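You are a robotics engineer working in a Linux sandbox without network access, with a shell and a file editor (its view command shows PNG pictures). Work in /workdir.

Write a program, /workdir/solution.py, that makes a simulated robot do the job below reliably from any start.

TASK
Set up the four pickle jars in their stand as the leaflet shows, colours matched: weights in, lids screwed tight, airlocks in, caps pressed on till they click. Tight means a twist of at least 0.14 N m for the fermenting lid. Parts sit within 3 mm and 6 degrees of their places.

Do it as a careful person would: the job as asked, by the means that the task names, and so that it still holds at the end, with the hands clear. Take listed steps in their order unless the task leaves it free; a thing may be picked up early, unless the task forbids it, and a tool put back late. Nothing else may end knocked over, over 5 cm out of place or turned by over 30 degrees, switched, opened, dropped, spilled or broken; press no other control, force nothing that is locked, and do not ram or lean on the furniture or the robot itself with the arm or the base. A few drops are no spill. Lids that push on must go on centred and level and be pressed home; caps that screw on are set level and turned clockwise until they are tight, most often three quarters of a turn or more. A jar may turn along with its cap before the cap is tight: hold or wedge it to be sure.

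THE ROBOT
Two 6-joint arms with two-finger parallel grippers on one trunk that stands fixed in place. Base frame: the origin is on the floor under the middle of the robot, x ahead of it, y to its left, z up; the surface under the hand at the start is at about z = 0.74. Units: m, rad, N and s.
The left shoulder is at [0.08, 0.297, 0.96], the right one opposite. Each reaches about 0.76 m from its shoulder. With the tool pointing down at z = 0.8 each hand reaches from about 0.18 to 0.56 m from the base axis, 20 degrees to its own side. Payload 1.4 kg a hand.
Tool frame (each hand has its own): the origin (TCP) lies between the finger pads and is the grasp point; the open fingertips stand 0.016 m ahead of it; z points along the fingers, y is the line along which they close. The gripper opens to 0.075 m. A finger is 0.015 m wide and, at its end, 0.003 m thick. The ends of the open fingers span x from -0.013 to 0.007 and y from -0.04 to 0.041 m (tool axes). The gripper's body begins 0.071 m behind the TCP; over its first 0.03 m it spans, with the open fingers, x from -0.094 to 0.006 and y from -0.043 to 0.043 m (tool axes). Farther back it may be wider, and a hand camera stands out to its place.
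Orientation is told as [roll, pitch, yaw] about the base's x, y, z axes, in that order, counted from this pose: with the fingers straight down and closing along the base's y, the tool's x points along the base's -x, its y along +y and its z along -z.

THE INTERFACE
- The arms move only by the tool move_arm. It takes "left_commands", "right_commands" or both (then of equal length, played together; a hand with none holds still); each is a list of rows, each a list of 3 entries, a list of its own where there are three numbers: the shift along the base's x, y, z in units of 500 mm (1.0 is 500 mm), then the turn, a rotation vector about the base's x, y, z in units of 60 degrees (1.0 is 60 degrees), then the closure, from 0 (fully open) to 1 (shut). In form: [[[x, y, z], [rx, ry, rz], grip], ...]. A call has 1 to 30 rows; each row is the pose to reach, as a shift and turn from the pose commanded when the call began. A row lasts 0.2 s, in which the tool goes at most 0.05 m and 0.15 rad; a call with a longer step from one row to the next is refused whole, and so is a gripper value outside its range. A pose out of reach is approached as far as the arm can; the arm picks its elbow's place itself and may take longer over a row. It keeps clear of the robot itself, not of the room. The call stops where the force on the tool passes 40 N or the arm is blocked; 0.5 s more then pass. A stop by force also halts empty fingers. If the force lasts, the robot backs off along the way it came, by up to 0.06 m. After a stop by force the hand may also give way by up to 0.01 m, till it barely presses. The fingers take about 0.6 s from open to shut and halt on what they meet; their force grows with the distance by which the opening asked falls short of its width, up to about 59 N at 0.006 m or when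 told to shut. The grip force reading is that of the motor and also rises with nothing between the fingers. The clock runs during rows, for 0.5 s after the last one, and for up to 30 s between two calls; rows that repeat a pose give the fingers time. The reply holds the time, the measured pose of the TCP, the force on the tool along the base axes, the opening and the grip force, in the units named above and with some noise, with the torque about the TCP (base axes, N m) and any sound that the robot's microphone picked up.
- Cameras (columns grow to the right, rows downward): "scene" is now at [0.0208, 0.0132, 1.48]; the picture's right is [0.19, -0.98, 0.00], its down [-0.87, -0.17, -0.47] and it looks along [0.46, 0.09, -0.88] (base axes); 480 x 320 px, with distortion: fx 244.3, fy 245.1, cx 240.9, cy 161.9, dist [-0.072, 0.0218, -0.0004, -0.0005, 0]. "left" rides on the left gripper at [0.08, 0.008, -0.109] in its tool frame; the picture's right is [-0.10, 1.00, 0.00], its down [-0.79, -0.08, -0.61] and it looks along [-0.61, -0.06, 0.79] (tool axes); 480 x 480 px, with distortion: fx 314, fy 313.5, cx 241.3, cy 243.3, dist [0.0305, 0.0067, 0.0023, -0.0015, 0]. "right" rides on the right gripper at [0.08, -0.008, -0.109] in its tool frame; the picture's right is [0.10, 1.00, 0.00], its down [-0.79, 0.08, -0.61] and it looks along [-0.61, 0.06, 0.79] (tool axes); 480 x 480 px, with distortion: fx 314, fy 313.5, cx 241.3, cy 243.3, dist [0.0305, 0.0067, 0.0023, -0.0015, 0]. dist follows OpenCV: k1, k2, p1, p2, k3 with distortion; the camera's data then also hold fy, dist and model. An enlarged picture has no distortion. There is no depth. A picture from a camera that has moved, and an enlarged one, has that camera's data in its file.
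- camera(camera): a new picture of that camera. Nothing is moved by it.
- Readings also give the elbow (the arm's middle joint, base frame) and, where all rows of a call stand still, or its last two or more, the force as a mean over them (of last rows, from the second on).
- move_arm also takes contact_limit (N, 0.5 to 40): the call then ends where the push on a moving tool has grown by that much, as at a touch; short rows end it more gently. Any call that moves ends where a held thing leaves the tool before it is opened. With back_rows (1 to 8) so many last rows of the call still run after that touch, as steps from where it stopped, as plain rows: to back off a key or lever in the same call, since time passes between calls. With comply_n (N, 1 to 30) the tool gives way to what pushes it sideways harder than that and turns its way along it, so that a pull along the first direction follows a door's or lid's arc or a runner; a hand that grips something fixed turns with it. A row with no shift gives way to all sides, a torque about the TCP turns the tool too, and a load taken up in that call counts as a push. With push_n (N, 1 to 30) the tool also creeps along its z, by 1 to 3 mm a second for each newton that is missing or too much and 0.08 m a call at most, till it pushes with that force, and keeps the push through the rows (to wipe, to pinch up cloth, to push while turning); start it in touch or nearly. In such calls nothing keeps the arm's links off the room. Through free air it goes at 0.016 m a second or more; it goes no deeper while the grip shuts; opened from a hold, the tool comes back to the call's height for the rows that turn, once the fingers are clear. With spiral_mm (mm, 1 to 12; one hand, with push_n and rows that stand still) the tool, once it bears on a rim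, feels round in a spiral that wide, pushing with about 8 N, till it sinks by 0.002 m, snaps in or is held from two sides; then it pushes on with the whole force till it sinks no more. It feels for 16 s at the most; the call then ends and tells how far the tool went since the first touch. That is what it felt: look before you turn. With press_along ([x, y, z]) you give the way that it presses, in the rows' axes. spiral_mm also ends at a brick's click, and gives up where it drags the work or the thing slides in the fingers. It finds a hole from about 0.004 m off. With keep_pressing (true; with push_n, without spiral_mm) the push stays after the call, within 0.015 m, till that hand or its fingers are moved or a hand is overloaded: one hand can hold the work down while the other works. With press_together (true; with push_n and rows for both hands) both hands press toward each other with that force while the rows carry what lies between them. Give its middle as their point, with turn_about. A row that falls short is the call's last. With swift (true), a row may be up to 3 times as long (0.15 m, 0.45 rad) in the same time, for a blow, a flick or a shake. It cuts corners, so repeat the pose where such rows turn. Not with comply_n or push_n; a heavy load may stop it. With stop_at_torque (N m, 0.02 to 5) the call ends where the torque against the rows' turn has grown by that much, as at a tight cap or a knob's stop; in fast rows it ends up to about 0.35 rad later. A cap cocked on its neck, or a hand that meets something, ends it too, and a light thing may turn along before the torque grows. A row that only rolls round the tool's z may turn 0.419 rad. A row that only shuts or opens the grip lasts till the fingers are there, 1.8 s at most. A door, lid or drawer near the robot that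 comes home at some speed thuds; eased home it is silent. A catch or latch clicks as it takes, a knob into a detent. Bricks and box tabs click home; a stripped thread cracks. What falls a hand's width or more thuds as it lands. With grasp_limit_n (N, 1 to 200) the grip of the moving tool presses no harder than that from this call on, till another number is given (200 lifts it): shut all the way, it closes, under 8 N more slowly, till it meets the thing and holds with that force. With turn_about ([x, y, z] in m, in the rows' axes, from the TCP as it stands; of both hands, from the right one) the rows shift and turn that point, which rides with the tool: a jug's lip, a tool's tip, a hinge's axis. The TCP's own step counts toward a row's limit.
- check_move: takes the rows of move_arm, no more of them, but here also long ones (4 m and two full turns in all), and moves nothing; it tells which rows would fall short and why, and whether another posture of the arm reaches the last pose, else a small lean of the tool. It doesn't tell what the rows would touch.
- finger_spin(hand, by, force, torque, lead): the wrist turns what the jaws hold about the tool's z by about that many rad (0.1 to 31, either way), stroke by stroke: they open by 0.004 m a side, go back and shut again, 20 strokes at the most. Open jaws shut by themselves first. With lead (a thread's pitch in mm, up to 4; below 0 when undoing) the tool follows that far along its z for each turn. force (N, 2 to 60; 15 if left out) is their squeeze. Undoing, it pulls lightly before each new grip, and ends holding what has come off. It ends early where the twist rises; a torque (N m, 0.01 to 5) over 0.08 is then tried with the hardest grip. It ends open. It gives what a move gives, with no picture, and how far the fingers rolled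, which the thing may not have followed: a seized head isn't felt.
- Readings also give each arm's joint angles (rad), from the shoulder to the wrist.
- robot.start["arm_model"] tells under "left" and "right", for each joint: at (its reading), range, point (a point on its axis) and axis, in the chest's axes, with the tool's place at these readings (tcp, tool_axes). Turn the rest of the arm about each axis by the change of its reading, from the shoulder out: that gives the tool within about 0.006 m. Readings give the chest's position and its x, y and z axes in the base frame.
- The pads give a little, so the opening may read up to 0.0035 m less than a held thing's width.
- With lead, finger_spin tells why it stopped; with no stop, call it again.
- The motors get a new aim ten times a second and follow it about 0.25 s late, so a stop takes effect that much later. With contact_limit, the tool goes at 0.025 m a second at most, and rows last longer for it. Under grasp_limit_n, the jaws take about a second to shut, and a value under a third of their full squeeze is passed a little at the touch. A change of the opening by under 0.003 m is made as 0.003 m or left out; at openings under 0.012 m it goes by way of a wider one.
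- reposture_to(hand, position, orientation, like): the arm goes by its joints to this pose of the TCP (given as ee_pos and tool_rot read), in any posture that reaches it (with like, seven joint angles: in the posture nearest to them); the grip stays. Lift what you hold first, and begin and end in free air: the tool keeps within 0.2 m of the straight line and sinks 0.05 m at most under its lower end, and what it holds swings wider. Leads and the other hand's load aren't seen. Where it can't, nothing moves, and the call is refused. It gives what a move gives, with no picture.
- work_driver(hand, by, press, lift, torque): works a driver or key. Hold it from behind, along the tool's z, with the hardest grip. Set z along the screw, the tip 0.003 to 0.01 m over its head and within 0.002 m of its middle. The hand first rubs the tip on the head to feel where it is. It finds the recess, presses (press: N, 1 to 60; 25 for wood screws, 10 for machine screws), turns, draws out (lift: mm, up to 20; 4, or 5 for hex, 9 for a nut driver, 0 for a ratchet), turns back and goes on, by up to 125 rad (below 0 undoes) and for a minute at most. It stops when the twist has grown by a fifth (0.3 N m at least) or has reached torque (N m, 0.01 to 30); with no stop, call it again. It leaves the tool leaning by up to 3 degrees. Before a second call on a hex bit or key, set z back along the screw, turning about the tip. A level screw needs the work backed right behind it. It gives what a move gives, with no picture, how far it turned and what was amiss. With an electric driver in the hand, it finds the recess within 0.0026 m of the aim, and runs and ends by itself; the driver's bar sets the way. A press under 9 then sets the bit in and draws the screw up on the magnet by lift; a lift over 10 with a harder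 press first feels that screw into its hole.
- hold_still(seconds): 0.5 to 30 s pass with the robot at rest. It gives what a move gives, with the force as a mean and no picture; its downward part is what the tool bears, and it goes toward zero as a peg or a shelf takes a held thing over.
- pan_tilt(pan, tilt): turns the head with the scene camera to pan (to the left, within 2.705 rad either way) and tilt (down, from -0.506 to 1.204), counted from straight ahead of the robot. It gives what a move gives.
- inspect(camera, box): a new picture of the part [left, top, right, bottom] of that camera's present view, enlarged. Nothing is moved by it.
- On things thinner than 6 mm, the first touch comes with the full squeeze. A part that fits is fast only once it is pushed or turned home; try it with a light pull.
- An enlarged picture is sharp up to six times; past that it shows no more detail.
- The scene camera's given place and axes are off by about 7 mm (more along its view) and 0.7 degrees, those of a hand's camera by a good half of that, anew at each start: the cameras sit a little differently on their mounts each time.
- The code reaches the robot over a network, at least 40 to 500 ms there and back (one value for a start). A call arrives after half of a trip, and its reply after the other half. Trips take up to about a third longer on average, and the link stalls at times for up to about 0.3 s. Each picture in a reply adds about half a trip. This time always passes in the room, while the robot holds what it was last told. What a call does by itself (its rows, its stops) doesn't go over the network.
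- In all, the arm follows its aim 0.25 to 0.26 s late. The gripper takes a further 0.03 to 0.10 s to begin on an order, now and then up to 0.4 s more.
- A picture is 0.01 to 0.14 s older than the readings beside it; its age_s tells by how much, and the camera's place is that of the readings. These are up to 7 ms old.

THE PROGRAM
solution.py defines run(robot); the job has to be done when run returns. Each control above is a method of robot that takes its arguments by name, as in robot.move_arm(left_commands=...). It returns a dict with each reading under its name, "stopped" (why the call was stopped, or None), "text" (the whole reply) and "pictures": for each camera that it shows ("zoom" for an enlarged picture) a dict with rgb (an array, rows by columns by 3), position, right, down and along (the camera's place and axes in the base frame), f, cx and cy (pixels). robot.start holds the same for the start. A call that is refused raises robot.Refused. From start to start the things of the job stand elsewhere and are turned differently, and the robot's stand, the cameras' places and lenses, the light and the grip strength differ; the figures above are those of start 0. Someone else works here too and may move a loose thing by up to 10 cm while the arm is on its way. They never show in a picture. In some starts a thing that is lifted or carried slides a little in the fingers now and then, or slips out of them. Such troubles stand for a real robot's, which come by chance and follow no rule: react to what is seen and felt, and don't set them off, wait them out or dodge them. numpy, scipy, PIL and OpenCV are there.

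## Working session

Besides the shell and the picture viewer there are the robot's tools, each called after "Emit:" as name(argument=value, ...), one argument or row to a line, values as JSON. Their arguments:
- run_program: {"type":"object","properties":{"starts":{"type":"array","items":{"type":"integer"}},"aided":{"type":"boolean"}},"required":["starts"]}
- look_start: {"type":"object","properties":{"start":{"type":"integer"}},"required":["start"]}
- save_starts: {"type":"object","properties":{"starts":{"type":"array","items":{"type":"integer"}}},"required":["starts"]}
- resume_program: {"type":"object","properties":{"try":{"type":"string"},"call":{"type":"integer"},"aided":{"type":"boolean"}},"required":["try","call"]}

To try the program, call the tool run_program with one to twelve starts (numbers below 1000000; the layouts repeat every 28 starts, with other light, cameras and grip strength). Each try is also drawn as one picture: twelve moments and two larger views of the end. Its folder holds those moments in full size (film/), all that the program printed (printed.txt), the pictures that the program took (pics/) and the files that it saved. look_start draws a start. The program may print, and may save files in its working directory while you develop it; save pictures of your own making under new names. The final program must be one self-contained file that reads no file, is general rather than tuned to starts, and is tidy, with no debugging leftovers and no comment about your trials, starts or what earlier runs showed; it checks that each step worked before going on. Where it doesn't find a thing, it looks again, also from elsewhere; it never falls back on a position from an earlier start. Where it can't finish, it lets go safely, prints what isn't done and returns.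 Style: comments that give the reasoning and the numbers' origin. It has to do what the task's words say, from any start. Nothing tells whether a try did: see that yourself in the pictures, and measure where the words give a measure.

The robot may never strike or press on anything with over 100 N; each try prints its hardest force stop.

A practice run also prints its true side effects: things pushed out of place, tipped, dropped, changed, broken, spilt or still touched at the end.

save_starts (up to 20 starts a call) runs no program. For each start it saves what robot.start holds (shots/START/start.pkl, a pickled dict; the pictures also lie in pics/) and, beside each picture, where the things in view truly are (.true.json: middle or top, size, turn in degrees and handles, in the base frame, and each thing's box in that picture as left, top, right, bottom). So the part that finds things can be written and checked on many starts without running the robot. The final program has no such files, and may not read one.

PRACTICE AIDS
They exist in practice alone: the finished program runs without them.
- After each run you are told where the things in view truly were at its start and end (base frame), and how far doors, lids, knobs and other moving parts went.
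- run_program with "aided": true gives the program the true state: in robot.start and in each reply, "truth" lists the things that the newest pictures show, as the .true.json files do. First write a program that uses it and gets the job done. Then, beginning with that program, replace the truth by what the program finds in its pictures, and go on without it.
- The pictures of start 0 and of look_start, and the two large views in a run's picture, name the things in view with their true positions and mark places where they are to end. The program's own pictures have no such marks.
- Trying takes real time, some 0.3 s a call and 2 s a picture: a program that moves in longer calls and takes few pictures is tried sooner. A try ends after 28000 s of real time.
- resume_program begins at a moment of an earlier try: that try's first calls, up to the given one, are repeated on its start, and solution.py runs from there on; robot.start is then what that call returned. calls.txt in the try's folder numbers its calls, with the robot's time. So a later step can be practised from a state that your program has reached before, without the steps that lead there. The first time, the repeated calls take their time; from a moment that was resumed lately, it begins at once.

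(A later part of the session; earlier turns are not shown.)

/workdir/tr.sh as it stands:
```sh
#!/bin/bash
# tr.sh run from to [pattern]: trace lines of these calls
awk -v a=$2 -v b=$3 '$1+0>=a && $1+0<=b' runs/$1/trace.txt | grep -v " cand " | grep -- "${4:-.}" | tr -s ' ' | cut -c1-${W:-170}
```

Emit:
run_program(
  starts=[123,116,139,119,135,114,113,115,117,118,122,124],
  aided=true,
)

```text
start 123: the program ran to its end; ended at 1814 s after 1067 calls; force stops 5, the hardest at 40 N; side effects: none; picture: runs/026_start123/film.png
truly, at the start (base frame, m): pickle stand middle [0.516, -0.031, 0.753], turned -88.0 degrees; fermenting cabbage jar middle [0.635, -0.068, 0.787], turned 38.0 degrees; pickling weight middle [0.356, -0.031, 0.751], turned -141.0 degrees; airlock middle [0.706, 0.454, 0.777], turned -86.0 degrees; fermenting radish jar middle [0.342, 0.45, 0.787], turned 56.0 degrees; pickling weight middle [0.512, 0.398, 0.751], turned 105.0 degrees; airlock middle [0.583, 0.483, 0.777], turned 5.0 degrees; fermenting carrot jar middle [0.336, -0.24, 0.787], turned -118.0 degrees; pickling weight middle [0.334, 0.301, 0.751], turned 57.0 degrees; airlock middle [0.426, 0.396, 0.777], turned -120.0 degrees; fermenting beetroot jar middle [0.63, 0.152, 0.787], turned -142.0 degrees; pickling weight middle [0.76, 0.354, 0.751], turned 57.0 degrees; airlock middle [0.403, 0.039, 0.777], turned -16.0 degrees; fermenting lid middle [0.366, 0.118, 0.753], turned -146.0 degrees; airlock cap middle [0.485, -0.341, 0.746], turned 145.0 degrees; fermenting lid middle [0.582, -0.425, 0.753], turned -126.0 degrees
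truly, at the end (base frame, m): pickle stand middle [0.516, -0.031, 0.753], turned -88.0 degrees; fermenting cabbage jar middle [0.517, 0.104, 0.798], turned -6.0 degrees; airlock middle [0.522, -0.075, 0.884], turned -140.0 degrees; fermenting radish jar middle [0.52, 0.015, 0.798], turned -86.0 degrees; pickling weight middle [0.515, 0.105, 0.832], turned -1.0 degrees; airlock middle [0.52, 0.015, 0.884], turned -46.0 degrees; fermenting carrot jar middle [0.522, -0.075, 0.798], turned -150.0 degrees; pickling weight middle [0.52, 0.015, 0.832], turned -55.0 degrees; airlock middle [0.517, 0.104, 0.884], turned -161.0 degrees; fermenting beetroot jar middle [0.526, -0.166, 0.798], turned 107.0 degrees; pickling weight middle [0.521, -0.075, 0.832], turned -40.0 degrees; airlock middle [0.526, -0.166, 0.884], turned -45.0 degrees; fermenting lid middle [0.517, 0.104, 0.846], turned 49.0 degrees; airlock cap middle [0.526, -0.166, 0.919], turned 165.0 degrees; fermenting lid middle [0.52, 0.015, 0.846], turned 161.0 degrees; airlock cap middle [0.522, -0.075, 0.919], turned 13.0 degrees
the weight sits too far askew in the fingers; looking again
the left arm was stopped: stopped in row 5 (left hand): the force on the tool passed its limit at 40 N (the readings are from after the stop); the commanded pose is now the measured one; looking again
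the left arm was stopped: stopped in row 11 (left hand): the force on the tool passed its limit at 40 N (the readings are from after the stop); the commanded pose is now the measured one; looking again
the left arm was stopped: stopped in row 8 (left hand): the force on the tool passed its limit at 40 N (the readings are from after the stop); the commanded pose is now the measured one; looking again
the left arm was stopped: stopped in row 7 (left hand): the force on the tool passed its limit at 40 N (the readings are from after the stop); the commanded pose is now the measured one; looking again
the left arm was stopped: stopped in row 7 (left hand): the force on the tool passed its limit at 40 N (the readings are from after the stop); the commanded pose is now the measured one; looking again
the purple lid is not where it should be; looking again
All four jars are set up.

start 116: the program ran to its end; ended at 3526 s after 1888 calls; force stops 0; side effects: pk lock1 on the floor; picture: runs/026_start116/film.png
truly, at the start (base frame, m): pickle stand middle [0.488, 0.043, 0.753], turned -100.0 degrees; fermenting cabbage jar middle [0.55, -0.207, 0.787], turned 72.0 degrees; pickling weight middle [0.339, 0.252, 0.751], turned 116.0 degrees; airlock middle [0.535, 0.298, 0.777], turned 137.0 degrees; pickling weight middle [0.402, 0.467, 0.751], turned -176.0 degrees; airlock middle [0.799, 0.426, 0.777], turned -117.0 degrees; fermenting carrot jar middle [0.568, -0.36, 0.787], turned 18.0 degrees; pickling weight middle [0.526, 0.585, 0.751], turned 122.0 degrees; airlock middle [0.631, 0.216, 0.777], turned 120.0 degrees; fermenting beetroot jar middle [0.721, 0.289, 0.787], turned 44.0 degrees; pickling weight middle [0.41, 0.361, 0.751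], turned -51.0 degrees; airlock middle [0.365, 0.544, 0.777], turned 149.0 degrees; fermenting lid middle [0.642, -0.046, 0.753], turned 158.0 degrees; airlock cap middle [0.645, -0.237, 0.746], turned 28.0 degrees; fermenting lid middle [0.343, -0.149, 0.753], turned 161.0 degrees; airlock cap middle [0.386, -0.231, 0.746], turned -39.0 degrees
truly, at the end (base frame, m): pickle stand middle [0.487, 0.043, 0.753], turned -100.0 degrees; fermenting cabbage jar middle [0.516, 0.175, 0.798], turned 52.0 degrees; pickling weight middle [0.515, 0.177, 0.832], turned 43.0 degrees; airlock middle [0.501, 0.087, 0.884], turned 111.0 degrees; fermenting radish jar middle [0.501, 0.087, 0.798], turned -113.0 degrees; pickling weight middle [0.483, -0.001, 0.832], turned 69.0 degrees; airlock middle [0.359, 0.286, 0.015], turned 108.0 degrees; fermenting carrot jar middle [0.485, -0.002, 0.798], turned 35.0 degrees; pickling weight middle [0.468, -0.092, 0.832], turned 5.0 degrees; airlock middle [0.485, -0.002, 0.884], turned 108.0 degrees; fermenting beetroot jar middle [0.469, -0.091, 0.798], turned 18.0 degrees; pickling weight middle [0.5, 0.089, 0.832], turned 165.0 degrees; airlock middle [0.515, 0.175, 0.884], turned 95.0 degrees; fermenting lid middle [0.516, 0.175, 0.846], turned -10.0 degrees; airlock cap middle [0.645, -0.237, 0.746], turned 28.0 degrees; fermenting lid middle [0.501, 0.087, 0.846], turned -25.0 degrees
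the left arm was stopped: stopped in row 10 (left hand): the held thing left the tool; the commanded pose is now the measured one; looking again
the airlock is not where it should be; looking again
the cap is not where it should be; looking again
the cap is not where it should be; looking again
the cap is not where it should be; looking again
the cap is not where it should be; looking again
the cap is not where it should be; looking again
the cap is not where it should be; looking again
the cap is not where it should be; looking again
the cap is not where it should be; looking again
the cap is not where it should be; looking again
the cap is not where it should be; looking again
the cap is not where it should be; looking again
the cap is not where it should be; looking again
the cap is not where it should be; looking again
the cap is not where it should be; looking again
the cap is not where it should be; looking again
the cap is not where it should be; looking again
the cap is not where it should be; looking again
the cap is not where it should be; looking again
the cap is not where it should be; looking again
the cap is not where it should be; looking again
the cap is not where it should be; looking again
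the cap is not where it should be; looking again
the cap is not where it should be; looking again
the cap is not where it should be; looking again
the cap is not where it should be; looking again
the cap is not where it should be; looking again
Not done: green cap, red cap, yellow cap, purple cap

start 139: the program ran to its end; ended at 1914 s after 1025 calls; force stops 0; side effects: none; picture: runs/026_start139/film.png
truly, at the start (base frame, m): pickle stand middle [0.519, -0.126, 0.753], turned -90.0 degrees; fermenting cabbage jar middle [0.48, -0.6, 0.787], turned -100.0 degrees; pickling weight middle [0.293, 0.125, 0.751], turned 42.0 degrees; airlock middle [0.545, 0.261, 0.777], turned -17.0 degrees; fermenting radish jar middle [0.535, 0.325, 0.787], turned -88.0 degrees; pickling weight middle [0.691, 0.248, 0.751], turned 120.0 degrees; airlock middle [0.782, 0.215, 0.777], turned 139.0 degrees; fermenting carrot jar middle [0.355, -0.522, 0.787], turned 159.0 degrees; pickling weight middle [0.508, 0.418, 0.751], turned 86.0 degrees; airlock middle [0.436, 0.259, 0.777], turned -136.0 degrees; fermenting beetroot jar middle [0.459, 0.189, 0.787], turned 80.0 degrees; pickling weight middle [0.344, 0.298, 0.751], turned 122.0 degrees; airlock middle [0.682, 0.074, 0.777], turned 120.0 degrees; fermenting lid middle [0.334, 0.013, 0.753], turned -180.0 degrees; fermenting lid middle [0.538, -0.391, 0.753], turned 144.0 degrees; airlock cap middle [0.643, -0.197, 0.746], turned -79.0 degrees
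truly, at the end (base frame, m): pickle stand middle [0.519, -0.126, 0.753], turned -90.0 degrees; fermenting cabbage jar middle [0.525, 0.01, 0.798], turned -63.0 degrees; pickling weight middle [0.523, -0.26, 0.832], turned -79.0 degrees; airlock middle [0.524, -0.081, 0.884], turned -51.0 degrees; fermenting radish jar middle [0.524, -0.081, 0.798], turned 125.0 degrees; pickling weight middle [0.523, -0.17, 0.832], turned 18.0 degrees; airlock middle [0.524, -0.261, 0.884], turned 66.0 degrees; fermenting carrot jar middle [0.524, -0.172, 0.798], turned 180.0 degrees; pickling weight middle [0.524, -0.079, 0.832], turned -91.0 degrees; airlock middle [0.525, 0.01, 0.884], turned -163.0 degrees; fermenting beetroot jar middle [0.524, -0.261, 0.798], turned -31.0 degrees; pickling weight middle [0.523, 0.009, 0.832], turned 58.0 degrees; airlock middle [0.524, -0.171, 0.884], turned 93.0 degrees; fermenting lid middle [0.525, 0.01, 0.846], turned 58.0 degrees; airlock cap middle [0.524, -0.081, 0.919], turned -142.0 degrees; fermenting lid middle [0.524, -0.081, 0.846], turned -15.0 degrees
the airlock is not where it was; looking again
the weight sits too far askew in the fingers; looking again
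All four jars are set up.

start 119: the program ran to its end; ended at 1557 s after 1018 calls; force stops 0; side effects: none; picture: runs/026_start119/film.png
truly, at the start (base frame, m): pickle stand middle [0.422, 0.032, 0.753], turned -93.0 degrees; fermenting cabbage jar middle [0.551, -0.389, 0.787], turned 136.0 degrees; pickling weight middle [0.194, 0.19, 0.751], turned 172.0 degrees; airlock middle [0.313, 0.476, 0.777], turned -9.0 degrees; fermenting radish jar middle [0.634, 0.382, 0.787], turned 73.0 degrees; pickling weight middle [0.24, 0.422, 0.751], turned -1.0 degrees; airlock middle [0.443, 0.582, 0.777], turned -101.0 degrees; fermenting carrot jar middle [0.266, -0.355, 0.787], turned 129.0 degrees; pickling weight middle [0.436, 0.403, 0.751], turned -163.0 degrees; airlock middle [0.345, 0.385, 0.777], turned -46.0 degrees; fermenting beetroot jar middle [0.541, 0.083, 0.787], turned 84.0 degrees; pickling weight middle [0.228, 0.354, 0.751], turned -6.0 degrees; airlock middle [0.589, 0.152, 0.777], turned -121.0 degrees; fermenting lid middle [0.275, 0.178, 0.753], turned -9.0 degrees; airlock cap middle [0.522, -0.086, 0.746], turned 8.0 degrees; fermenting lid middle [0.285, -0.157, 0.753], turned 105.0 degrees
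truly, at the end (base frame, m): pickle stand middle [0.422, 0.032, 0.753], turned -93.0 degrees; fermenting cabbage jar middle [0.433, 0.167, 0.798], turned 134.0 degrees; airlock middle [0.429, 0.077, 0.884], turned -78.0 degrees; fermenting radish jar middle [0.429, 0.077, 0.798], turned -41.0 degrees; airlock middle [0.425, -0.014, 0.884], turned 180.0 degrees; fermenting carrot jar middle [0.425, -0.014, 0.798], turned 59.0 degrees; pickling weight middle [0.433, 0.167, 0.832], turned 98.0 degrees; airlock middle [0.433, 0.167, 0.884], turned -84.0 degrees; fermenting beetroot jar middle [0.421, -0.103, 0.798], turned 3.0 degrees; pickling weight middle [0.419, -0.104, 0.832], turned -32.0 degrees; airlock middle [0.42, -0.103, 0.884], turned -138.0 degrees; fermenting lid middle [0.433, 0.167, 0.846], turned -107.0 degrees; airlock cap middle [0.429, 0.077, 0.919], turned -2.0 degrees; fermenting lid middle [0.429, 0.077, 0.846], turned -11.0 degrees; airlock cap middle [0.42, -0.103, 0.919], turned 116.0 degrees; fermenting lid middle [0.425, -0.014, 0.846], turned 95.0 degrees
the weight is not where it should be; looking again
the weight is not where it should be; looking again
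All four jars are set up.

start 135: the program ran to its end; ended at 1502 s after 984 calls; force stops 0; side effects: none; picture: runs/026_start135/film.png
truly, at the start (base frame, m): pickle stand middle [0.52, -0.01, 0.753], turned -90.0 degrees; fermenting cabbage jar middle [0.635, 0.004, 0.787], turned 66.0 degrees; pickling weight middle [0.306, 0.049, 0.751], turned -61.0 degrees; airlock middle [0.58, 0.218, 0.755], turned -51.0 degrees; fermenting radish jar middle [0.418, 0.301, 0.787], turned 161.0 degrees; pickling weight middle [0.717, 0.382, 0.751], turned -42.0 degrees; airlock middle [0.44, 0.38, 0.777], turned -49.0 degrees; pickling weight middle [0.54, 0.462, 0.751], turned -78.0 degrees; airlock middle [0.64, 0.145, 0.777], turned 148.0 degrees; fermenting beetroot jar middle [0.513, 0.27, 0.787], turned -55.0 degrees; pickling weight middle [0.416, 0.149, 0.751], turned 125.0 degrees; airlock middle [0.341, 0.193, 0.777], turned -167.0 degrees; fermenting lid middle [0.403, 0.045, 0.753], turned -135.0 degrees; airlock cap middle [0.624, -0.21, 0.746], turned -27.0 degrees; fermenting lid middle [0.384, -0.194, 0.753], turned 145.0 degrees; airlock cap middle [0.566, -0.376, 0.746], turned -68.0 degrees
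truly, at the end (base frame, m): pickle stand middle [0.519, -0.01, 0.753], turned -90.0 degrees; fermenting cabbage jar middle [0.526, 0.126, 0.798], turned 43.0 degrees; pickling weight middle [0.523, -0.145, 0.832], turned -169.0 degrees; airlock middle [0.524, -0.146, 0.884], turned 144.0 degrees; fermenting radish jar middle [0.525, 0.036, 0.798], turned 84.0 degrees; airlock middle [0.526, 0.036, 0.884], turned -91.0 degrees; fermenting carrot jar middle [0.524, -0.054, 0.798], turned 61.0 degrees; airlock middle [0.524, -0.054, 0.884], turned 124.0 degrees; fermenting beetroot jar middle [0.524, -0.146, 0.798], turned 175.0 degrees; pickling weight middle [0.525, 0.036, 0.832], turned 87.0 degrees; airlock middle [0.526, 0.126, 0.884], turned -167.0 degrees; fermenting lid middle [0.526, 0.126, 0.846], turned 92.0 degrees; airlock cap middle [0.526, 0.126, 0.919], turned 7.0 degrees; fermenting lid middle [0.525, 0.036, 0.846], turned 57.0 degrees; airlock cap middle [0.526, 0.036, 0.919], turned -24.0 degrees; fermenting lid middle [0.524, -0.054, 0.846], turned -45.0 degrees
the left arm was stopped: stopped in row 9 (left hand): the held thing left the tool; the commanded pose is now the measured one; looking again
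All four jars are set up.

start 114: the program ran to its end; ended at 2095 s after 1018 calls; force stops 0; side effects: none; picture: runs/026_start114/film.png
truly, at the start (base frame, m): pickle stand middle [0.532, -0.05, 0.753], turned -92.0 degrees; fermenting cabbage jar middle [0.565, -0.407, 0.787], turned 103.0 degrees; pickling weight middle [0.285, 0.071, 0.751], turned -174.0 degrees; airlock middle [0.507, 0.23, 0.777], turned -55.0 degrees; fermenting radish jar middle [0.658, 0.415, 0.787], turned -156.0 degrees; pickling weight middle [0.267, 0.175, 0.751], turned 0.0 degrees; airlock middle [0.398, 0.266, 0.777], turned -9.0 degrees; fermenting carrot jar middle [0.307, -0.507, 0.787], turned -52.0 degrees; pickling weight middle [0.391, 0.332, 0.751], turned -133.0 degrees; airlock middle [0.636, 0.004, 0.777], turned -14.0 degrees; fermenting beetroot jar middle [0.499, 0.415, 0.787], turned -1.0 degrees; pickling weight middle [0.409, 0.046, 0.751], turned -158.0 degrees; airlock middle [0.725, 0.331, 0.777], turned -50.0 degrees; fermenting lid middle [0.36, -0.119, 0.753], turned 69.0 degrees; fermenting lid middle [0.244, -0.308, 0.753], turned 77.0 degrees; airlock cap middle [0.429, -0.438, 0.746], turned -169.0 degrees
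truly, at the end (base frame, m): pickle stand middle [0.533, -0.051, 0.753], turned -92.0 degrees; fermenting cabbage jar middle [0.543, 0.084, 0.798], turned 112.0 degrees; pickling weight middle [0.536, -0.097, 0.832], turned 88.0 degrees; airlock middle [0.54, -0.006, 0.884], turned -79.0 degrees; fermenting radish jar middle [0.539, -0.006, 0.798], turned 75.0 degrees; pickling weight middle [0.534, -0.185, 0.832], turned -165.0 degrees; airlock middle [0.543, 0.084, 0.884], turned -28.0 degrees; fermenting carrot jar middle [0.536, -0.096, 0.798], turned -52.0 degrees; pickling weight middle [0.538, -0.005, 0.832], turned 148.0 degrees; airlock middle [0.534, -0.186, 0.884], turned -74.0 degrees; fermenting beetroot jar middle [0.534, -0.186, 0.798], turned 170.0 degrees; pickling weight middle [0.542, 0.085, 0.832], turned 172.0 degrees; airlock middle [0.537, -0.096, 0.884], turned -47.0 degrees; fermenting lid middle [0.543, 0.084, 0.846], turned -47.0 degrees; airlock cap middle [0.543, 0.084, 0.919], turned -81.0 degrees; fermenting lid middle [0.539, -0.006, 0.846], turned -56.0 degrees
the left arm was stopped: stopped in row 8 (left hand): the arm was blocked; the commanded pose is now the measured one; looking again
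All four jars are set up.

start 113: the program ran to its end; ended at 1606 s after 965 calls; force stops 0; side effects: none; picture: runs/026_start113/film.png
truly, at the start (base frame, m): pickle stand middle [0.527, -0.023, 0.753], turned -90.0 degrees; pickling weight middle [0.331, 0.046, 0.751], turned -9.0 degrees; airlock middle [0.704, 0.434, 0.777], turned 89.0 degrees; fermenting radish jar middle [0.431, 0.289, 0.787], turned -85.0 degrees; pickling weight middle [0.511, 0.494, 0.751], turned 21.0 degrees; airlock middle [0.653, 0.055, 0.777], turned 59.0 degrees; fermenting carrot jar middle [0.489, -0.298, 0.787], turned -74.0 degrees; pickling weight middle [0.494, 0.412, 0.751], turned 170.0 degrees; airlock middle [0.512, 0.301, 0.777], turned 39.0 degrees; fermenting beetroot jar middle [0.677, 0.137, 0.787], turned 79.0 degrees; pickling weight middle [0.322, 0.264, 0.751], turned -93.0 degrees; airlock middle [0.56, 0.236, 0.777], turned -117.0 degrees; fermenting lid middle [0.674, -0.078, 0.753], turned 22.0 degrees; airlock cap middle [0.4, 0.014, 0.746], turned -39.0 degrees; fermenting lid middle [0.372, -0.244, 0.753], turned -87.0 degrees; airlock cap middle [0.359, -0.346, 0.746], turned -107.0 degrees
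truly, at the end (base frame, m): pickle stand middle [0.527, -0.023, 0.753], turned -90.0 degrees; fermenting cabbage jar middle [0.532, 0.112, 0.798], turned 44.0 degrees; pickling weight middle [0.534, 0.111, 0.832], turned -59.0 degrees; airlock middle [0.533, -0.067, 0.884], turned 39.0 degrees; fermenting radish jar middle [0.533, 0.022, 0.798], turned 173.0 degrees; pickling weight middle [0.532, -0.066, 0.832], turned -80.0 degrees; airlock middle [0.533, -0.158, 0.884], turned 67.0 degrees; fermenting carrot jar middle [0.532, -0.067, 0.798], turned -88.0 degrees; pickling weight middle [0.532, 0.022, 0.832], turned 66.0 degrees; airlock middle [0.532, 0.111, 0.884], turned 17.0 degrees; fermenting beetroot jar middle [0.533, -0.158, 0.798], turned -101.0 degrees; pickling weight middle [0.532, -0.156, 0.832], turned 83.0 degrees; airlock middle [0.532, 0.022, 0.884], turned -140.0 degrees; fermenting lid middle [0.532, 0.112, 0.846], turned -101.0 degrees; airlock cap middle [0.532, 0.111, 0.919], turned -35.0 degrees; fermenting lid middle [0.533, 0.022, 0.846], turned 163.0 degrees
All four jars are set up.

start 115: the program ran to its end; ended at 1663 s after 1016 calls; force stops 0; side effects: none; picture: runs/026_start115/film.png
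truly, at the start (base frame, m): pickle stand middle [0.413, -0.078, 0.753], turned -91.0 degrees; fermenting cabbage jar middle [0.429, -0.345, 0.787], turned -116.0 degrees; pickling weight middle [0.44, 0.47, 0.751], turned 50.0 degrees; airlock middle [0.577, 0.199, 0.777], turned -142.0 degrees; fermenting radish jar middle [0.647, 0.332, 0.787], turned 131.0 degrees; pickling weight middle [0.582, 0.05, 0.751], turned -54.0 degrees; airlock middle [0.561, -0.055, 0.777], turned -158.0 degrees; fermenting carrot jar middle [0.554, -0.141, 0.787], turned -105.0 degrees; pickling weight middle [0.291, 0.405, 0.751], turned -101.0 degrees; airlock middle [0.275, 0.253, 0.777], turned 179.0 degrees; fermenting beetroot jar middle [0.434, 0.183, 0.787], turned -173.0 degrees; pickling weight middle [0.42, 0.301, 0.751], turned 101.0 degrees; airlock middle [0.31, 0.129, 0.777], turned 25.0 degrees; fermenting lid middle [0.302, -0.009, 0.753], turned -145.0 degrees; airlock cap middle [0.343, -0.431, 0.746], turned 64.0 degrees; fermenting lid middle [0.307, -0.244, 0.753], turned -90.0 degrees
truly, at the end (base frame, m): pickle stand middle [0.413, -0.077, 0.753], turned -91.0 degrees; fermenting cabbage jar middle [0.421, 0.057, 0.798], turned -152.0 degrees; airlock middle [0.417, -0.123, 0.884], turned 166.0 degrees; fermenting radish jar middle [0.42, -0.033, 0.798], turned 43.0 degrees; pickling weight middle [0.415, -0.213, 0.832], turned -152.0 degrees; airlock middle [0.417, -0.213, 0.884], turned 160.0 degrees; fermenting carrot jar middle [0.417, -0.123, 0.798], turned -132.0 degrees; airlock middle [0.419, -0.033, 0.884], turned 165.0 degrees; fermenting beetroot jar middle [0.417, -0.213, 0.798], turned 108.0 degrees; pickling weight middle [0.416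, -0.123, 0.832], turned -3.0 degrees; airlock middle [0.421, 0.057, 0.884], turned 25.0 degrees; fermenting lid middle [0.421, 0.057, 0.846], turned 27.0 degrees; airlock cap middle [0.417, -0.213, 0.919], turned 101.0 degrees; fermenting lid middle [0.42, -0.033, 0.846], turned -171.0 degrees; airlock cap middle [0.419, -0.033, 0.919], turned -111.0 degrees; fermenting lid middle [0.417, -0.123, 0.846], turned 151.0 degrees
the weight is not where it should be; looking again
the left arm was stopped: out of reach; looking again
the left arm was stopped: out of reach; looking again
the left arm was stopped: out of reach; looking again
the right arm was stopped: out of reach; looking again
the left arm was stopped: out of reach; looking again
the left arm was stopped: out of reach; looking again
the right arm was stopped: out of reach; looking again
the left arm was stopped: out of reach; looking again
All four jars are set up.

start 117: the program ran to its end; ended at 1491 s after 897 calls; force stops 0; side effects: none; picture: runs/026_start117/film.png
truly, at the start (base frame, m): pickle stand middle [0.469, 0.09, 0.753], turned -90.0 degrees; fermenting cabbage jar middle [0.576, -0.004, 0.787], turned -72.0 degrees; pickling weight middle [0.292, 0.207, 0.751], turned 3.0 degrees; airlock middle [0.468, 0.313, 0.777], turned 21.0 degrees; fermenting radish jar middle [0.427, 0.471, 0.787], turned 85.0 degrees; pickling weight middle [0.639, 0.365, 0.751], turned -72.0 degrees; airlock middle [0.411, 0.364, 0.777], turned -178.0 degrees; fermenting carrot jar middle [0.604, -0.197, 0.787], turned 140.0 degrees; pickling weight middle [0.384, 0.298, 0.751], turned -91.0 degrees; airlock middle [0.388, 0.189, 0.777], turned -169.0 degrees; fermenting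 beetroot jar middle [0.285, 0.312, 0.787], turned 78.0 degrees; pickling weight middle [0.335, 0.57, 0.751], turned 98.0 degrees; airlock middle [0.404, 0.543, 0.777], turned 78.0 degrees; fermenting lid middle [0.24, -0.004, 0.753], turned 18.0 degrees; airlock cap middle [0.602, 0.157, 0.746], turned -101.0 degrees; fermenting lid middle [0.41, -0.155, 0.753], turned -117.0 degrees
truly, at the end (base frame, m): pickle stand middle [0.469, 0.09, 0.753], turned -90.0 degrees; fermenting cabbage jar middle [0.474, 0.224, 0.798], turned -113.0 degrees; pickling weight middle [0.474, 0.137, 0.832], turned -43.0 degrees; airlock middle [0.474, -0.045, 0.884], turned -21.0 degrees; fermenting radish jar middle [0.474, 0.136, 0.798], turned -24.0 degrees; pickling weight middle [0.472, -0.044, 0.832], turned -134.0 degrees; airlock middle [0.475, 0.136, 0.884], turned 149.0 degrees; fermenting carrot jar middle [0.474, 0.046, 0.798], turned 134.0 degrees; pickling weight middle [0.472, 0.047, 0.832], turned -172.0 degrees; airlock middle [0.474, 0.046, 0.884], turned 160.0 degrees; fermenting beetroot jar middle [0.474, -0.045, 0.798], turned -11.0 degrees; pickling weight middle [0.473, 0.226, 0.832], turned 14.0 degrees; airlock middle [0.474, 0.225, 0.884], turned 32.0 degrees; fermenting lid middle [0.474, 0.224, 0.846], turned -25.0 degrees; airlock cap middle [0.475, 0.136, 0.919], turned -63.0 degrees; fermenting lid middle [0.474, 0.136, 0.846], turned 121.0 degrees
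All four jars are set up.

start 118: the program ran to its end; ended at 1547 s after 973 calls; force stops 0; side effects: none; picture: runs/026_start118/film.png
truly, at the start (base frame, m): pickle stand middle [0.482, -0.135, 0.753], turned -96.0 degrees; fermenting cabbage jar middle [0.663, -0.405, 0.787], turned 142.0 degrees; pickling weight middle [0.277, 0.115, 0.751], turned -63.0 degrees; airlock middle [0.664, 0.158, 0.777], turned -153.0 degrees; fermenting radish jar middle [0.483, 0.221, 0.787], turned 91.0 degrees; pickling weight middle [0.462, 0.107, 0.751], turned 125.0 degrees; airlock middle [0.424, 0.283, 0.777], turned -98.0 degrees; fermenting carrot jar middle [0.57, -0.536, 0.787], turned -158.0 degrees; pickling weight middle [0.31, 0.312, 0.751], turned 57.0 degrees; airlock middle [0.489, 0.361, 0.777], turned -15.0 degrees; fermenting beetroot jar middle [0.607, 0.038, 0.787], turned -45.0 degrees; pickling weight middle [0.355, 0.159, 0.751], turned 143.0 degrees; airlock middle [0.584, -0.222, 0.777], turned -177.0 degrees; fermenting lid middle [0.345, 0.017, 0.753], turned -93.0 degrees; airlock cap middle [0.37, -0.552, 0.746], turned -83.0 degrees; fermenting lid middle [0.32, -0.26, 0.753], turned 56.0 degrees
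truly, at the end (base frame, m): pickle stand middle [0.482, -0.135, 0.753], turned -96.0 degrees; fermenting cabbage jar middle [0.502, -0.001, 0.798], turned 98.0 degrees; airlock middle [0.481, -0.181, 0.884], turned 172.0 degrees; fermenting radish jar middle [0.492, -0.092, 0.798], turned -34.0 degrees; pickling weight middle [0.493, -0.091, 0.832], turned 41.0 degrees; airlock middle [0.502, -0.001, 0.884], turned -129.0 degrees; fermenting carrot jar middle [0.481, -0.18, 0.798], turned -149.0 degrees; pickling weight middle [0.502, -0.001, 0.832], turned -81.0 degrees; airlock middle [0.492, -0.092, 0.884], turned -64.0 degrees; fermenting beetroot jar middle [0.471, -0.269, 0.798], turned 158.0 degrees; pickling weight middle [0.479, -0.181, 0.832], turned 73.0 degrees; airlock middle [0.471, -0.27, 0.884], turned 179.0 degrees; fermenting lid middle [0.502, -0.001, 0.846], turned 79.0 degrees; airlock cap middle [0.481, -0.181, 0.919], turned -15.0 degrees; fermenting lid middle [0.492, -0.092, 0.846], turned -87.0 degrees; airlock cap middle [0.492, -0.092, 0.919], turned 55.0 degrees
All four jars are set up.

start 122: the program ran to its end; ended at 1380 s after 898 calls; force stops 0; side effects: none; picture: runs/026_start122/film.png
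truly, at the start (base frame, m): pickle stand middle [0.462, 0.042, 0.753], turned -92.0 degrees; fermenting cabbage jar middle [0.353, -0.192, 0.787], turned 113.0 degrees; pickling weight middle [0.588, 0.155, 0.751], turned 44.0 degrees; airlock middle [0.383, 0.445, 0.777], turned 150.0 degrees; fermenting radish jar middle [0.3, 0.425, 0.787], turned 11.0 degrees; pickling weight middle [0.359, 0.174, 0.751], turned -180.0 degrees; airlock middle [0.514, 0.345, 0.777], turned 109.0 degrees; fermenting carrot jar middle [0.479, -0.336, 0.787], turned -97.0 degrees; pickling weight middle [0.477, 0.524, 0.751], turned 119.0 degrees; airlock middle [0.705, 0.408, 0.777], turned -6.0 degrees; fermenting beetroot jar middle [0.57, 0.058, 0.787], turned 85.0 degrees; pickling weight middle [0.29, 0.212, 0.751], turned -141.0 degrees; airlock middle [0.638, 0.375, 0.777], turned -42.0 degrees; fermenting lid middle [0.256, -0.318, 0.753], turned 118.0 degrees; airlock cap middle [0.398, -0.272, 0.746], turned 170.0 degrees; fermenting lid middle [0.336, -0.43, 0.753], turned -59.0 degrees
truly, at the end (base frame, m): pickle stand middle [0.462, 0.042, 0.753], turned -92.0 degrees; fermenting cabbage jar middle [0.471, 0.176, 0.798], turned 86.0 degrees; pickling weight middle [0.462, -0.093, 0.832], turned -76.0 degrees; airlock middle [0.472, 0.176, 0.884], turned 109.0 degrees; fermenting radish jar middle [0.468, 0.088, 0.798], turned -83.0 degrees; pickling weight middle [0.469, -0.003, 0.832], turned 95.0 degrees; airlock middle [0.468, 0.088, 0.884], turned 76.0 degrees; fermenting carrot jar middle [0.467, -0.003, 0.798], turned -113.0 degrees; pickling weight middle [0.467, 0.088, 0.832], turned 35.0 degrees; airlock middle [0.463, -0.092, 0.884], turned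 -59.0 degrees; fermenting beetroot jar middle [0.463, -0.092, 0.798], turned -72.0 degrees; pickling weight middle [0.472, 0.178, 0.832], turned 164.0 degrees; airlock middle [0.467, -0.003, 0.884], turned -86.0 degrees; fermenting lid middle [0.471, 0.176, 0.846], turned -1.0 degrees; airlock cap middle [0.463, -0.092, 0.919], turned -170.0 degrees; fermenting lid middle [0.468, 0.088, 0.846], turned -95.0 degrees
the red jar is not where it should be; looking again
All four jars are set up.

start 124: the program ran to its end; ended at 1725 s after 956 calls; force stops 0; side effects: none; picture: runs/026_start124/film.png
truly, at the start (base frame, m): pickle stand middle [0.502, 0.067, 0.753], turned -88.0 degrees; fermenting cabbage jar middle [0.346, -0.256, 0.787], turned 174.0 degrees; pickling weight middle [0.402, 0.281, 0.751], turned -9.0 degrees; airlock middle [0.691, 0.268, 0.777], turned -90.0 degrees; fermenting radish jar middle [0.723, 0.353, 0.787], turned 87.0 degrees; pickling weight middle [0.536, 0.446, 0.751], turned 30.0 degrees; airlock middle [0.592, 0.526, 0.777], turned -71.0 degrees; fermenting carrot jar middle [0.465, -0.259, 0.787], turned -27.0 degrees; pickling weight middle [0.504, 0.312, 0.751], turned 108.0 degrees; airlock middle [0.684, 0.18, 0.777], turned -60.0 degrees; fermenting beetroot jar middle [0.364, 0.523, 0.787], turned -55.0 degrees; pickling weight middle [0.322, 0.282, 0.751], turned -168.0 degrees; airlock middle [0.656, 0.082, 0.777], turned 179.0 degrees; fermenting lid middle [0.341, 0.182, 0.753], turned -129.0 degrees; airlock cap middle [0.609, 0.007, 0.746], turned -42.0 degrees; fermenting lid middle [0.34, -0.118, 0.753], turned 82.0 degrees
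truly, at the end (base frame, m): pickle stand middle [0.502, 0.067, 0.753], turned -88.0 degrees; fermenting cabbage jar middle [0.502, 0.203, 0.798], turned -179.0 degrees; pickling weight middle [0.508, 0.024, 0.832], turned -76.0 degrees; airlock middle [0.505, 0.112, 0.884], turned -111.0 degrees; fermenting radish jar middle [0.505, 0.111, 0.798], turned -35.0 degrees; pickling weight middle [0.504, 0.113, 0.832], turned -59.0 degrees; airlock middle [0.502, 0.203, 0.884], turned -107.0 degrees; fermenting carrot jar middle [0.51, 0.022, 0.798], turned -52.0 degrees; pickling weight middle [0.512, -0.065, 0.832], turned -26.0 degrees; airlock middle [0.509, 0.022, 0.884], turned -66.0 degrees; fermenting beetroot jar middle [0.513, -0.067, 0.798], turned 122.0 degrees; pickling weight middle [0.5, 0.203, 0.832], turned 133.0 degrees; airlock middle [0.513, -0.067, 0.884], turned 175.0 degrees; fermenting lid middle [0.502, 0.203, 0.846], turned 101.0 degrees; airlock cap middle [0.502, 0.203, 0.919], turned -43.0 degrees; fermenting lid middle [0.505, 0.111, 0.846], turned -39.0 degrees
the green jar is not where it should be; looking again
All four jars are set up.
```

```bash
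cd /workdir; python3 ev.py 026 -v
```

```text
026_start113 966 calls; carries 21 downs 20 w [2.2, 1.0, 1.0, 2.2] lids 535/22/0.26 500/22/0.36 540/25/0.35 600/24/0.34 caps ['18', '18', '14', '22'] | All four jars are set up.
026_start114 1019 calls; carries 21 downs 20 w [1.0, 1.4, 1.0, 1.4] lids 580/26/0.29 510/25/0.3 520/22/0.26 505/22/0.35 caps ['14', '22', '18', '18'] | All four jars are set up.
     left arm was : arm was blocked 605 
026_start115 1017 calls; carries 30 downs 20 w [2.0, 2.2, 1.0, 2.0] lids 530/25/0.33 490/22/0.31 550/26/0.32 510/24/0.31 caps ['14', '14', '18', '18'] | All four jars are set up.
     weight is not where it should be 155 
     LOST [('weight', ([0.4311, 0.2914, 0.74 ]), False)] 163 
     left arm was stopped: out of reach 520,532,541,564 x6
     right arm was stopped: out of reach 551,584 
026_start116 1889 calls; carries 19 downs 17 w [2.2, 2.2, 2.2, 1.4] lids 490/22/0.28 500/22/0.25 580/26/0.35 535/22/0.3 caps [] | Not done: green cap, red cap, yellow cap, purple cap
     left arm was : held thing left tool 704 
     airlock is not where it should be 796 
     LOST [('airlock', ([ 0.4618, -0.1009, 0.8478]), False)] 803 
     cap is not where it should be 860,900,939,978 x26
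     LOST [('cap', ([ 0.4617, -0.101 , 0.9124]), False)] 868 
     LOST [('cap', ([ 0.4616, -0.101 , 0.9125]), False)] 907 
     LOST [('cap', ([ 0.4615, -0.101 , 0.9125]), False)] 946 
     LOST [('cap', ([ 0.4614, -0.101 , 0.9125]), False)] 985,1026 
     LOST [('cap', ([ 0.4613, -0.101 , 0.9125]), False)] 1065 
     LOST [('cap', ([ 0.4613, -0.101 , 0.9126]), False)] 1104,1145 
     LOST [('cap', ([ 0.4612, -0.101 , 0.9126]), False)] 1184,1225 
     LOST [('cap', ([ 0.4611, -0.101 , 0.9126]), False)] 1264,1305,1344 
     LOST [('cap', ([ 0.461 , -0.1011, 0.9126]), False)] 1383,1424 
     LOST [('cap', ([ 0.461 , -0.1011, 0.9127]), False)] 1463,1503 
     LOST [('cap', ([ 0.4609, -0.1011, 0.9127]), False)] 1542,1583,1622,1661 x7
     LOST [('cap', ([ 0.4606, -0.1012, 0.9126]), False)] 1821 
     LOST [('cap', ([ 0.4608, -0.1011, 0.9127]), False)] 1862 
026_start117 898 calls; carries 20 downs 20 w [2.2, 1.0, 2.2, 2.2] lids 510/24/0.27 490/22/0.28 530/25/0.25 490/22/0.25 caps ['18', '10', '18', '18'] | All four jars are set up.
026_start118 974 calls; carries 21 downs 20 w [0.0, 2.2, 0.0, 1.4] lids 490/22/0.25 555/24/0.27 580/26/0.4 490/22/0.31 caps ['18', '22', '22', '14'] | All four jars are set up.
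026_start119 1019 calls; carries 25 downs 21 w [0.0, 0.0, 1.4, 2.2] lids 595/26/0.27 510/24/0.28 500/24/0.3 530/25/0.28 caps ['22', '22', '14', '18'] | All four jars are set up.
     weight is not where it should be 246,262 
026_start122 899 calls; carries 21 downs 20 w [2.2, 1.0, 2.0, 1.4] lids 610/28/0.53 520/22/0.27 490/22/0.29 550/26/0.31 caps ['14', '14', '22', '18'] | All four jars are set up.
     red jar is not where it should be 42 
     LOST [('red jar', ([0.3139, 0.4227, 0.74 ]), False)] 50 
026_start123 1068 calls; carries 25 downs 22 w [1.4, 2.2, 0.0, 1.0] lids 530/25/0.32 530/25/0.3 510/24/0.34 510/24/0.27 caps ['14', '14', '22', '18'] | All four jars are set up.
     weight sits too far askew in fingers 226 
     left arm was : force on tool passed its limit  280,281,282,283 x5
     purple lid is not where it should be 372 
     LOST [('purple lid', ([ 0.3546, -0.1222, 0.7399]), False)] 380 
026_start124 957 calls; carries 22 downs 20 w [2.0, 2.2, 2.8, 2.2] lids 510/24/0.29 540/24/0.34 510/24/0.37 560/25/0.32 caps ['14', '18', '18', '14'] | All four jars are set up.
     green jar is not where it should be 101 
     LOST [('green jar', ([ 0.3548, -0.2566, 0.74 ]), False)] 110 
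026_start135 985 calls; carries 21 downs 20 w [1.4, 2.0, 0.0, 1.4] lids 550/25/0.3 495/24/0.33 490/22/0.36 530/25/0.37 caps ['14', '18', '22', '14'] | All four jars are set up.
     left arm was : held thing left tool 728 
026_start139 1026 calls; carries 25 downs 21 w [1.4, 2.2, 2.0, 2.2] lids 530/25/0.31 490/22/0.31 595/26/0.36 490/22/0.35 caps ['18', '18', '22', '18'] | All four jars are set up.
     airlock is not where it was 170 
     weight sits too far askew in fingers 231 
```

```bash
cd /workdir && W=190 ./tr.sh 026_start116 690 800 "REP\|PLAN\|TRUTH\|MISHAP\|drive\|STOP\|LOST\|missing\|left airlock\|scene airlock\|settled" | awk 'NR<=95'
```

```text
690 drive left 2 short [ -1. -10. 5. -5. -3. -0.] xyz [1.2 0.2 6.2] F [0.8 0.8 0.8] [-0.01 0. -0.04] w 0.0498 
691 drive left 3 short [ 1. 2. 12. 12. 3. 2.] xyz [ -3.5 -0.7 -10. ] F [0.8 0.5 1.9] [-0.01 -0.01 0.06] w 0.0498 
692 left airlock 214 0.94 0.79 [ 6.2 -0.7 -2.1 -0. 0.7 -0. ]
692 TRUTH airlock [ 3.7 -12.5 -0. ] z 0.777 tilt 0/0.0
693 drive left 1 short [ 0. 11. -10. 9. -4. -1.] xyz [-1. -1.1 -5.2] F [-0.1 -0.5 0.8] [-0.02 -0.05 -0.03] w 0.0498 
694 drive left 1 short [ 1. -5. 10. 10. 2. 0.] xyz [-1.8 -0.5 -3.1] F [ 0.9 -0.9 -1.3] [ 0. -0.04 0.03] w 0.0498 
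695 drive left 1 short [ 0. -6. 12. 6. 0. 1.] xyz [-1.6 -0.5 -2.8] F [ 0.3 0.9 -0.3] [-0.02 -0.06 0.01] w 0.0498 
696 drive left 1 short [ 1. 4. -7. 16. 10. -0.] xyz [-1.5 0.7 -3. ] F [ 5.4 0.9 -1.5] [-0.03 0.06 0.04] w 0.0498 
697 drive left 1 short [ 0. -22. 37. -23. 1. 3.] xyz [ 0.5 -0.1 4. ] F [-1. -0.6 -0.1] [ 0. -0.04 -0.04] w 0.0498 
698 drive left 1 short [ 2. -3. 14. -5. 7. 1.] xyz [-1. -0.5 -3.1] F [ 3.1 0.7 -0.1] [0. 0. 0.03] w 0.0498 
698 settled [-1.2 -0.7 -2.7 0.1 0.4 1.5]
700 drive left 4 short [ -0. -14. 8. -17. -2. -1.] xyz [ 2.7 0.3 10.4] F [-0.3 -0.2 -2. ] [ 0.03 -0.01 0.03] w 0.0283 
701 left airlock 194 1.0 0.69 [ 3.7 2.4 2.8 0.9 -0.4 -0.1]
701 TRUTH airlock [ 1.1 -10.7 -0.5] z 0.799 tilt 1/0.7
704 STOP stopped in row 10 (left hand): the held thing left the tool; the commanded pose is now the measured one 0.0067 [-1.6 1.8 0.7]
704 MISHAP the left arm was stopped: stopped in row 10 (left hand): the held thing left the tool; the commanded pose is now the measured one
706 drive left 4 short [ 1. -3. -2. 5. -1. -0.] xyz [-0.5 -0.7 1.2] F [-0.1 -1.4 -1.2] [-0.03 0. 0.02] w 0.0 
709 drive left 45 short [-2. -4. -6. 3. -7. -1.] xyz [-0.4 -1.1 2.3] F [ 0.4 -0.4 -1. ] [ 0.03 -0.02 0.02] w 0.0 
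715 scene airlock 169 1.0 0.63 [ 4.4 -0.1 -6.4 -0.1 0.3 -0. ]
715 scene airlock 167 1.0 0.65 [ 3.7 0.6 -5. -0.3 0.2 -0. ]
715 scene airlock 161 1.0 0.56 [ 3.3 1.2 -4.5 -0.4 0.4 -0. ]
715 LOST []
715 scene airlock 170 1.0 0.63 [ 4.3 -0.1 -6.3 -0.1 0.3 -0. ]
715 scene airlock 168 1.0 0.66 [ 3.7 0.6 -4.8 -0.2 0.2 -0. ]
715 scene airlock 161 1.0 0.56 [ 3.3 1.2 -4.4 -0.4 0.4 -0. ]
716 drive left 25 short [ 0. 2. -2. 3. 4. 6.] xyz [0.1 0.4 0. ] F [ 1.4 -1.5 0.8] [0.04 0.02 0. ] w 0.0 
718 drive left 9 short [-2. -6. 9. -9. 0. -4.] xyz [ 0.4 0.6 -0.1] F [ 0.6 -0.4 1.1] [ 0.01 0.03 -0.01] w 0.0 
720 drive left 14 short [ 0. -1. -4. 1. 4. -3.] xyz [0.8 0.5 1.2] F [ 0.6 -0.1 0.3] [-0.02 -0.01 0.04] w 0.0 
721 left airlock 0 0.0 0.0 [0. 0. 0. 0. 0. 0.]
722 drive left 13 short [-0. 1. -3. 3. -4. -1.] xyz [ 0.1 -0.6 0.4] F [-0.2 -0.2 2.1] [-0.02 0.02 -0.07] w 0.0 
723 left airlock 29 0.21 0.67 [ 2.3 -1.6 -1.3 -0.4 0.2 -0. ]
724 drive left 9 short [ -1. -9. 9. -11. -4. 0.] xyz [0.5 0. 0.7] F [-3. -2.5 -0.9] [ 0. -0.01 0.03] w 0.0 
726 drive left 17 short [-1. 2. -7. 2. -1. 0.] xyz [ 1.3 -0.2 1.1] F [-2.1 -0.1 -0.6] [0.01 0. 0. ] w 0.0 
727 left airlock 282 1.0 0.57 [-2.3 1.2 2.2 -0.2 0.2 -0. ]
727 left airlock 101 0.39 0.62 [ 1.9 -2.1 -1.5 0.2 0. 0. ]
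728 drive left 22 short [-1. -5. 2. -2. -4. -5.] xyz [-0.4 -0.4 1. ] F [ 1. 0.1 -0.4] [ 0.03 -0.06 0.01] w 0.0 
729 drive right 22 short [-2. 3. -2. 1. 3. 2.] xyz [ 0.9 -0.7 -0.5] F [ 1. -0.3 1.1] [-0.02 0.04 0.03] w 0.075 
731 drive right 9 short [-1. 1. -8. 6. 1. 2.] xyz [0.6 0. 1.6] F [ 0.7 -0.5 0.3] [-0.02 0.05 0.02] w 0.075 
733 drive right 14 short [ 2. -0. -3. 2. 9. 1.] xyz [ 0.5 -0.8 1.1] F [2. 0.3 1. ] [ 0. -0.02 0. ] w 0.075 
735 drive right 13 short [-2. -1. -1. 2. -1. 4.] xyz [-0.2 -0. 0.5] F [0.2 1.3 1. ] [0.02 0.04 0.01] w 0.075 
737 drive right 9 short [-2. 2. -4. 5. 2. 2.] xyz [-0.8 -0.8 0.4] F [-2.2 1. -0.6] [-0.04 0.03 -0.02] w 0.075 
739 drive right 17 short [-2. 1. -8. 1. 2. 2.] xyz [ 1.8 -0.8 1.7] F [ 1.5 -0.8 0.9] [-0.02 0.05 0. ] w 0.075 
741 drive right 19 short [-7. 2. -6. 7. -5. -1.] xyz [-1. -0.6 0.6] F [-0.1 1.5 -1.5] [-0.03 -0.02 0.03] w 0.075 
741 missing []
741 missing []
741 PLAN airlock [ 0.3744 -0.2198 0.755 ] purple right -105 False 9.04 False
742 drive right 27 short [-4. -1. 2. -6. -6. -2.] xyz [ 1. -0.4 0.6] F [-1.2 0.5 2. ] [-0.04 0.05 0.02] w 0.047 
744 scene airlock 39 0.24 0.86 [ 14.5 -8.1 -30.9 0. -0. -0.3]
744 TRUTH airlock [-10.8 -24.2 0. ] z 0.755 tilt 90/90.0
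745 drive right 1 short [-5. -4. 1. 1. -7. -3.] xyz [ 0.4 -0.5 1.6] F [ 1.5 0. -1.1] [-0.04 -0.01 -0.04] w 0.047 
746 drive right 5 short [-2. 4. -3. 1. -4. -2.] xyz [ 0.4 -0. -0.5] F [0.5 0.1 1.8] [-0.05 0.04 -0.05] w 0.047 
747 TRUTH airlock [-10.8 -24.3 0. ] z 0.755 tilt 90/90.0
747 settled [ 1.1 -0.9 -0.2 0.2 0.1 -0.1]
749 drive right 4 short [-0. -4. -1. 1. -1. 0.] xyz [0.8 0.2 1.5] F [-0.8 -0.1 -1.3] [ 0. -0.07 0.01] w 0.0291 
750 TRUTH airlock [-11. -24.9 1.1] z 0.783 tilt 90/90.1
751 drive right 21 short [-0. -3. 0. 2. -1. -0.] xyz [ 0.1 -0. 1.1] F [-2.4 -1.3 0.3] [ 0.03 -0.03 0. ] w 0.0291 
753 scene airlock 39 0.23 0.39 [ 47.5 -5.5 -115.6 0.5 0.4 3.5]
753 TRUTH airlock [ 5.6 -20.1 0.9] z 0.783 tilt 90/90.1
754 drive right 7 short [-5. 3. -1. -4. -3. -3.] xyz [ 1.6 -0.6 -0.7] F [0.9 0.1 2.2] [-0.07 0. 0.04] w 0.0291 
755 drive right 3 short [ 1. 0. -0. -0. 0. 1.] xyz [-0.2 0.4 0. ] F [-0.5 0.3 2.1] [-0.02 0.02 0.01] w 0.0291 
756 drive right 1 short [ 0. 1. -1. 2. 0. -0.] xyz [-0.2 -0.1 -0.3] F [0.3 0.5 0.1] [ 0. 0. -0.03] w 0.0291 
758 drive right 6 short [-1. -3. -1. 0. -3. 0.] xyz [0.5 0.5 1.4] F [ 0.3 -0.7 -1.5] [ 0.02 -0.02 -0.02] w 0.0501 
760 scene airlock 142 0.38 0.65 [-1. -2.4 2.3 -0.3 -0.3 -4.2]
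760 TRUTH airlock [ 6.3 -20.1 -0.2] z 0.755 tilt 90/90.0
760 REP seated airlock None 90.0
760 PLAN airlock [ 0.3591 -0.0576 0.7547] purple right 60 True 1.48 True
762 drive right 53 short [ 2. -4. 7. -7. 9. 5.] xyz [ 0.3 -0.1 0.9] F [-0.8 -3.1 -0.4] [0. 0. 0.04] w 0.047 
764 scene airlock 0 0.0 0.0 [0. 0. 0. 0. 0. 0.]
764 TRUTH airlock [ 6.2 -20.3 -0.3] z 0.755 tilt 90/90.0
765 drive right 5 short [-0. -1. 5. -8. 10. -4.] xyz [ 1.3 -0.4 0.1] F [0.8 0.1 1.3] [0. 0.04 0. ] w 0.047 
766 TRUTH airlock [ 6. -20.5 -0.2] z 0.755 tilt 90/90.0
767 drive right 1 short [-0. -1. -6. 5. 1. -1.] xyz [0.6 1. 1.9] F [ 1.7 3.5 -2.4] [ 0.02 0.02 -0.04] w 0.047 
768 drive right 5 short [-2. 1. -4. -9. 1. 2.] xyz [ 1.9 2.2 -0.1] F [-1.5 -2.5 1.8] [ 0.03 0.02 -0.04] w 0.0468 
769 TRUTH airlock [ 5.9 -20.5 -0. ] z 0.755 tilt 90/90.0
770 drive right 1 short [ 3. 3. 5. 1. 0. -2.] xyz [-1.8 -1.4 -1.9] F [ 0.7 3.5 -1.4] [-0.06 -0.03 -0.02] w 0.047 
771 drive right 1 short [-1. -1. -1. -7. -0. 3.] xyz [1.1 1.6 0.3] F [-0.8 -0.4 0.4] [ 0.02 0. -0.03] w 0.047 
772 drive right 1 short [ 0. -1. 2. -4. 1. -0.] xyz [ 0.1 0.2 -0. ] F [-0.6 -2.1 0.8] [-0.03 0.06 -0.02] w 0.047 
772 settled [ 0.2 0.1 -0.7 0. -0.2 0.3]
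774 drive right 4 short [ 2. -1. -1. -1. 0. 2.] xyz [-0.4 1.1 0.4] F [ 0.5 1. -1.8] [ 0.02 0.03 -0.04] w 0.0286 
775 TRUTH airlock [ 6.5 -21.1 -0.5] z 0.784 tilt 90/90.4
777 drive right 41 short [ 0. 3. -10. 2. 3. 2.] xyz [2.2 0.9 2.5] F [-1.2 -0.3 0.1] [-0.06 0.04 0. ] w 0.0286 
779 scene airlock 0 0.0 0.0 [0. 0. 0. 0. 0. 0.]
779 TRUTH stand [-7.4 -9.9 1.2] z 0.753 tilt 0/0.2; airlock [ -4.7 -9.1 -17.8] z 0.941 tilt 179/1.1
780 drive right 3 short [ 0. -2. -2. -0. 4. 2.] xyz [ 0.8 -0.1 1.9] F [-0.1 -0.3 1. ] [-0.03 0. -0.04] w 0.0286 
782 scene airlock 0 0.0 0.0 [0. 0. 0. 0. 0. 0.]
782 TRUTH stand [-7.4 -9.9 1.2] z 0.753 tilt 0/0.2; airlock [ -4.1 -8.2 -17. ] z 0.919 tilt 179/0.3
782 settled [ 0.2 0.1 -3.2 0.2 -0.2 -0.2]
782 TRUTH airlock [ -4.1 -8.2 -17. ] z 0.919 tilt 179/0.3
783 drive right 6 short [-0. 0. 2. -7. -1. 2.] xyz [0.3 0.2 0.4] F [0. 0.2 0.8] [-0.04 0.04 -0.03] w 0.0286 
783 REP down airlock 60 [-1.5 -0.9 2.4]
784 drive right 4 short [ -0. -5. -5. -25. 4. -1.] xyz [5.3 2.1 8.9] F [ 0.6 -0.1 3.5] [0.03 0.01 0.02] w 0.0286 
784 REP sunk airlock [-9. -3.9 -6.5]
785 drive right 2 short [-0. -0. 0. 3. -3. 1.] xyz [-0.6 0. -0.6] F [-0.2 -1.3 -0.7] [ 0.03 -0.04 0.02] w 0.0286 
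787 scene airlock 0 0.0 0.0 [0. 0. 0. 0. 0. 0.]
787 TRUTH stand [-7.4 -9.9 1.2] z 0.753 tilt 0/0.2; airlock [ -4.9 -9.1 -16.5] z 0.896 tilt 179/1.7
```

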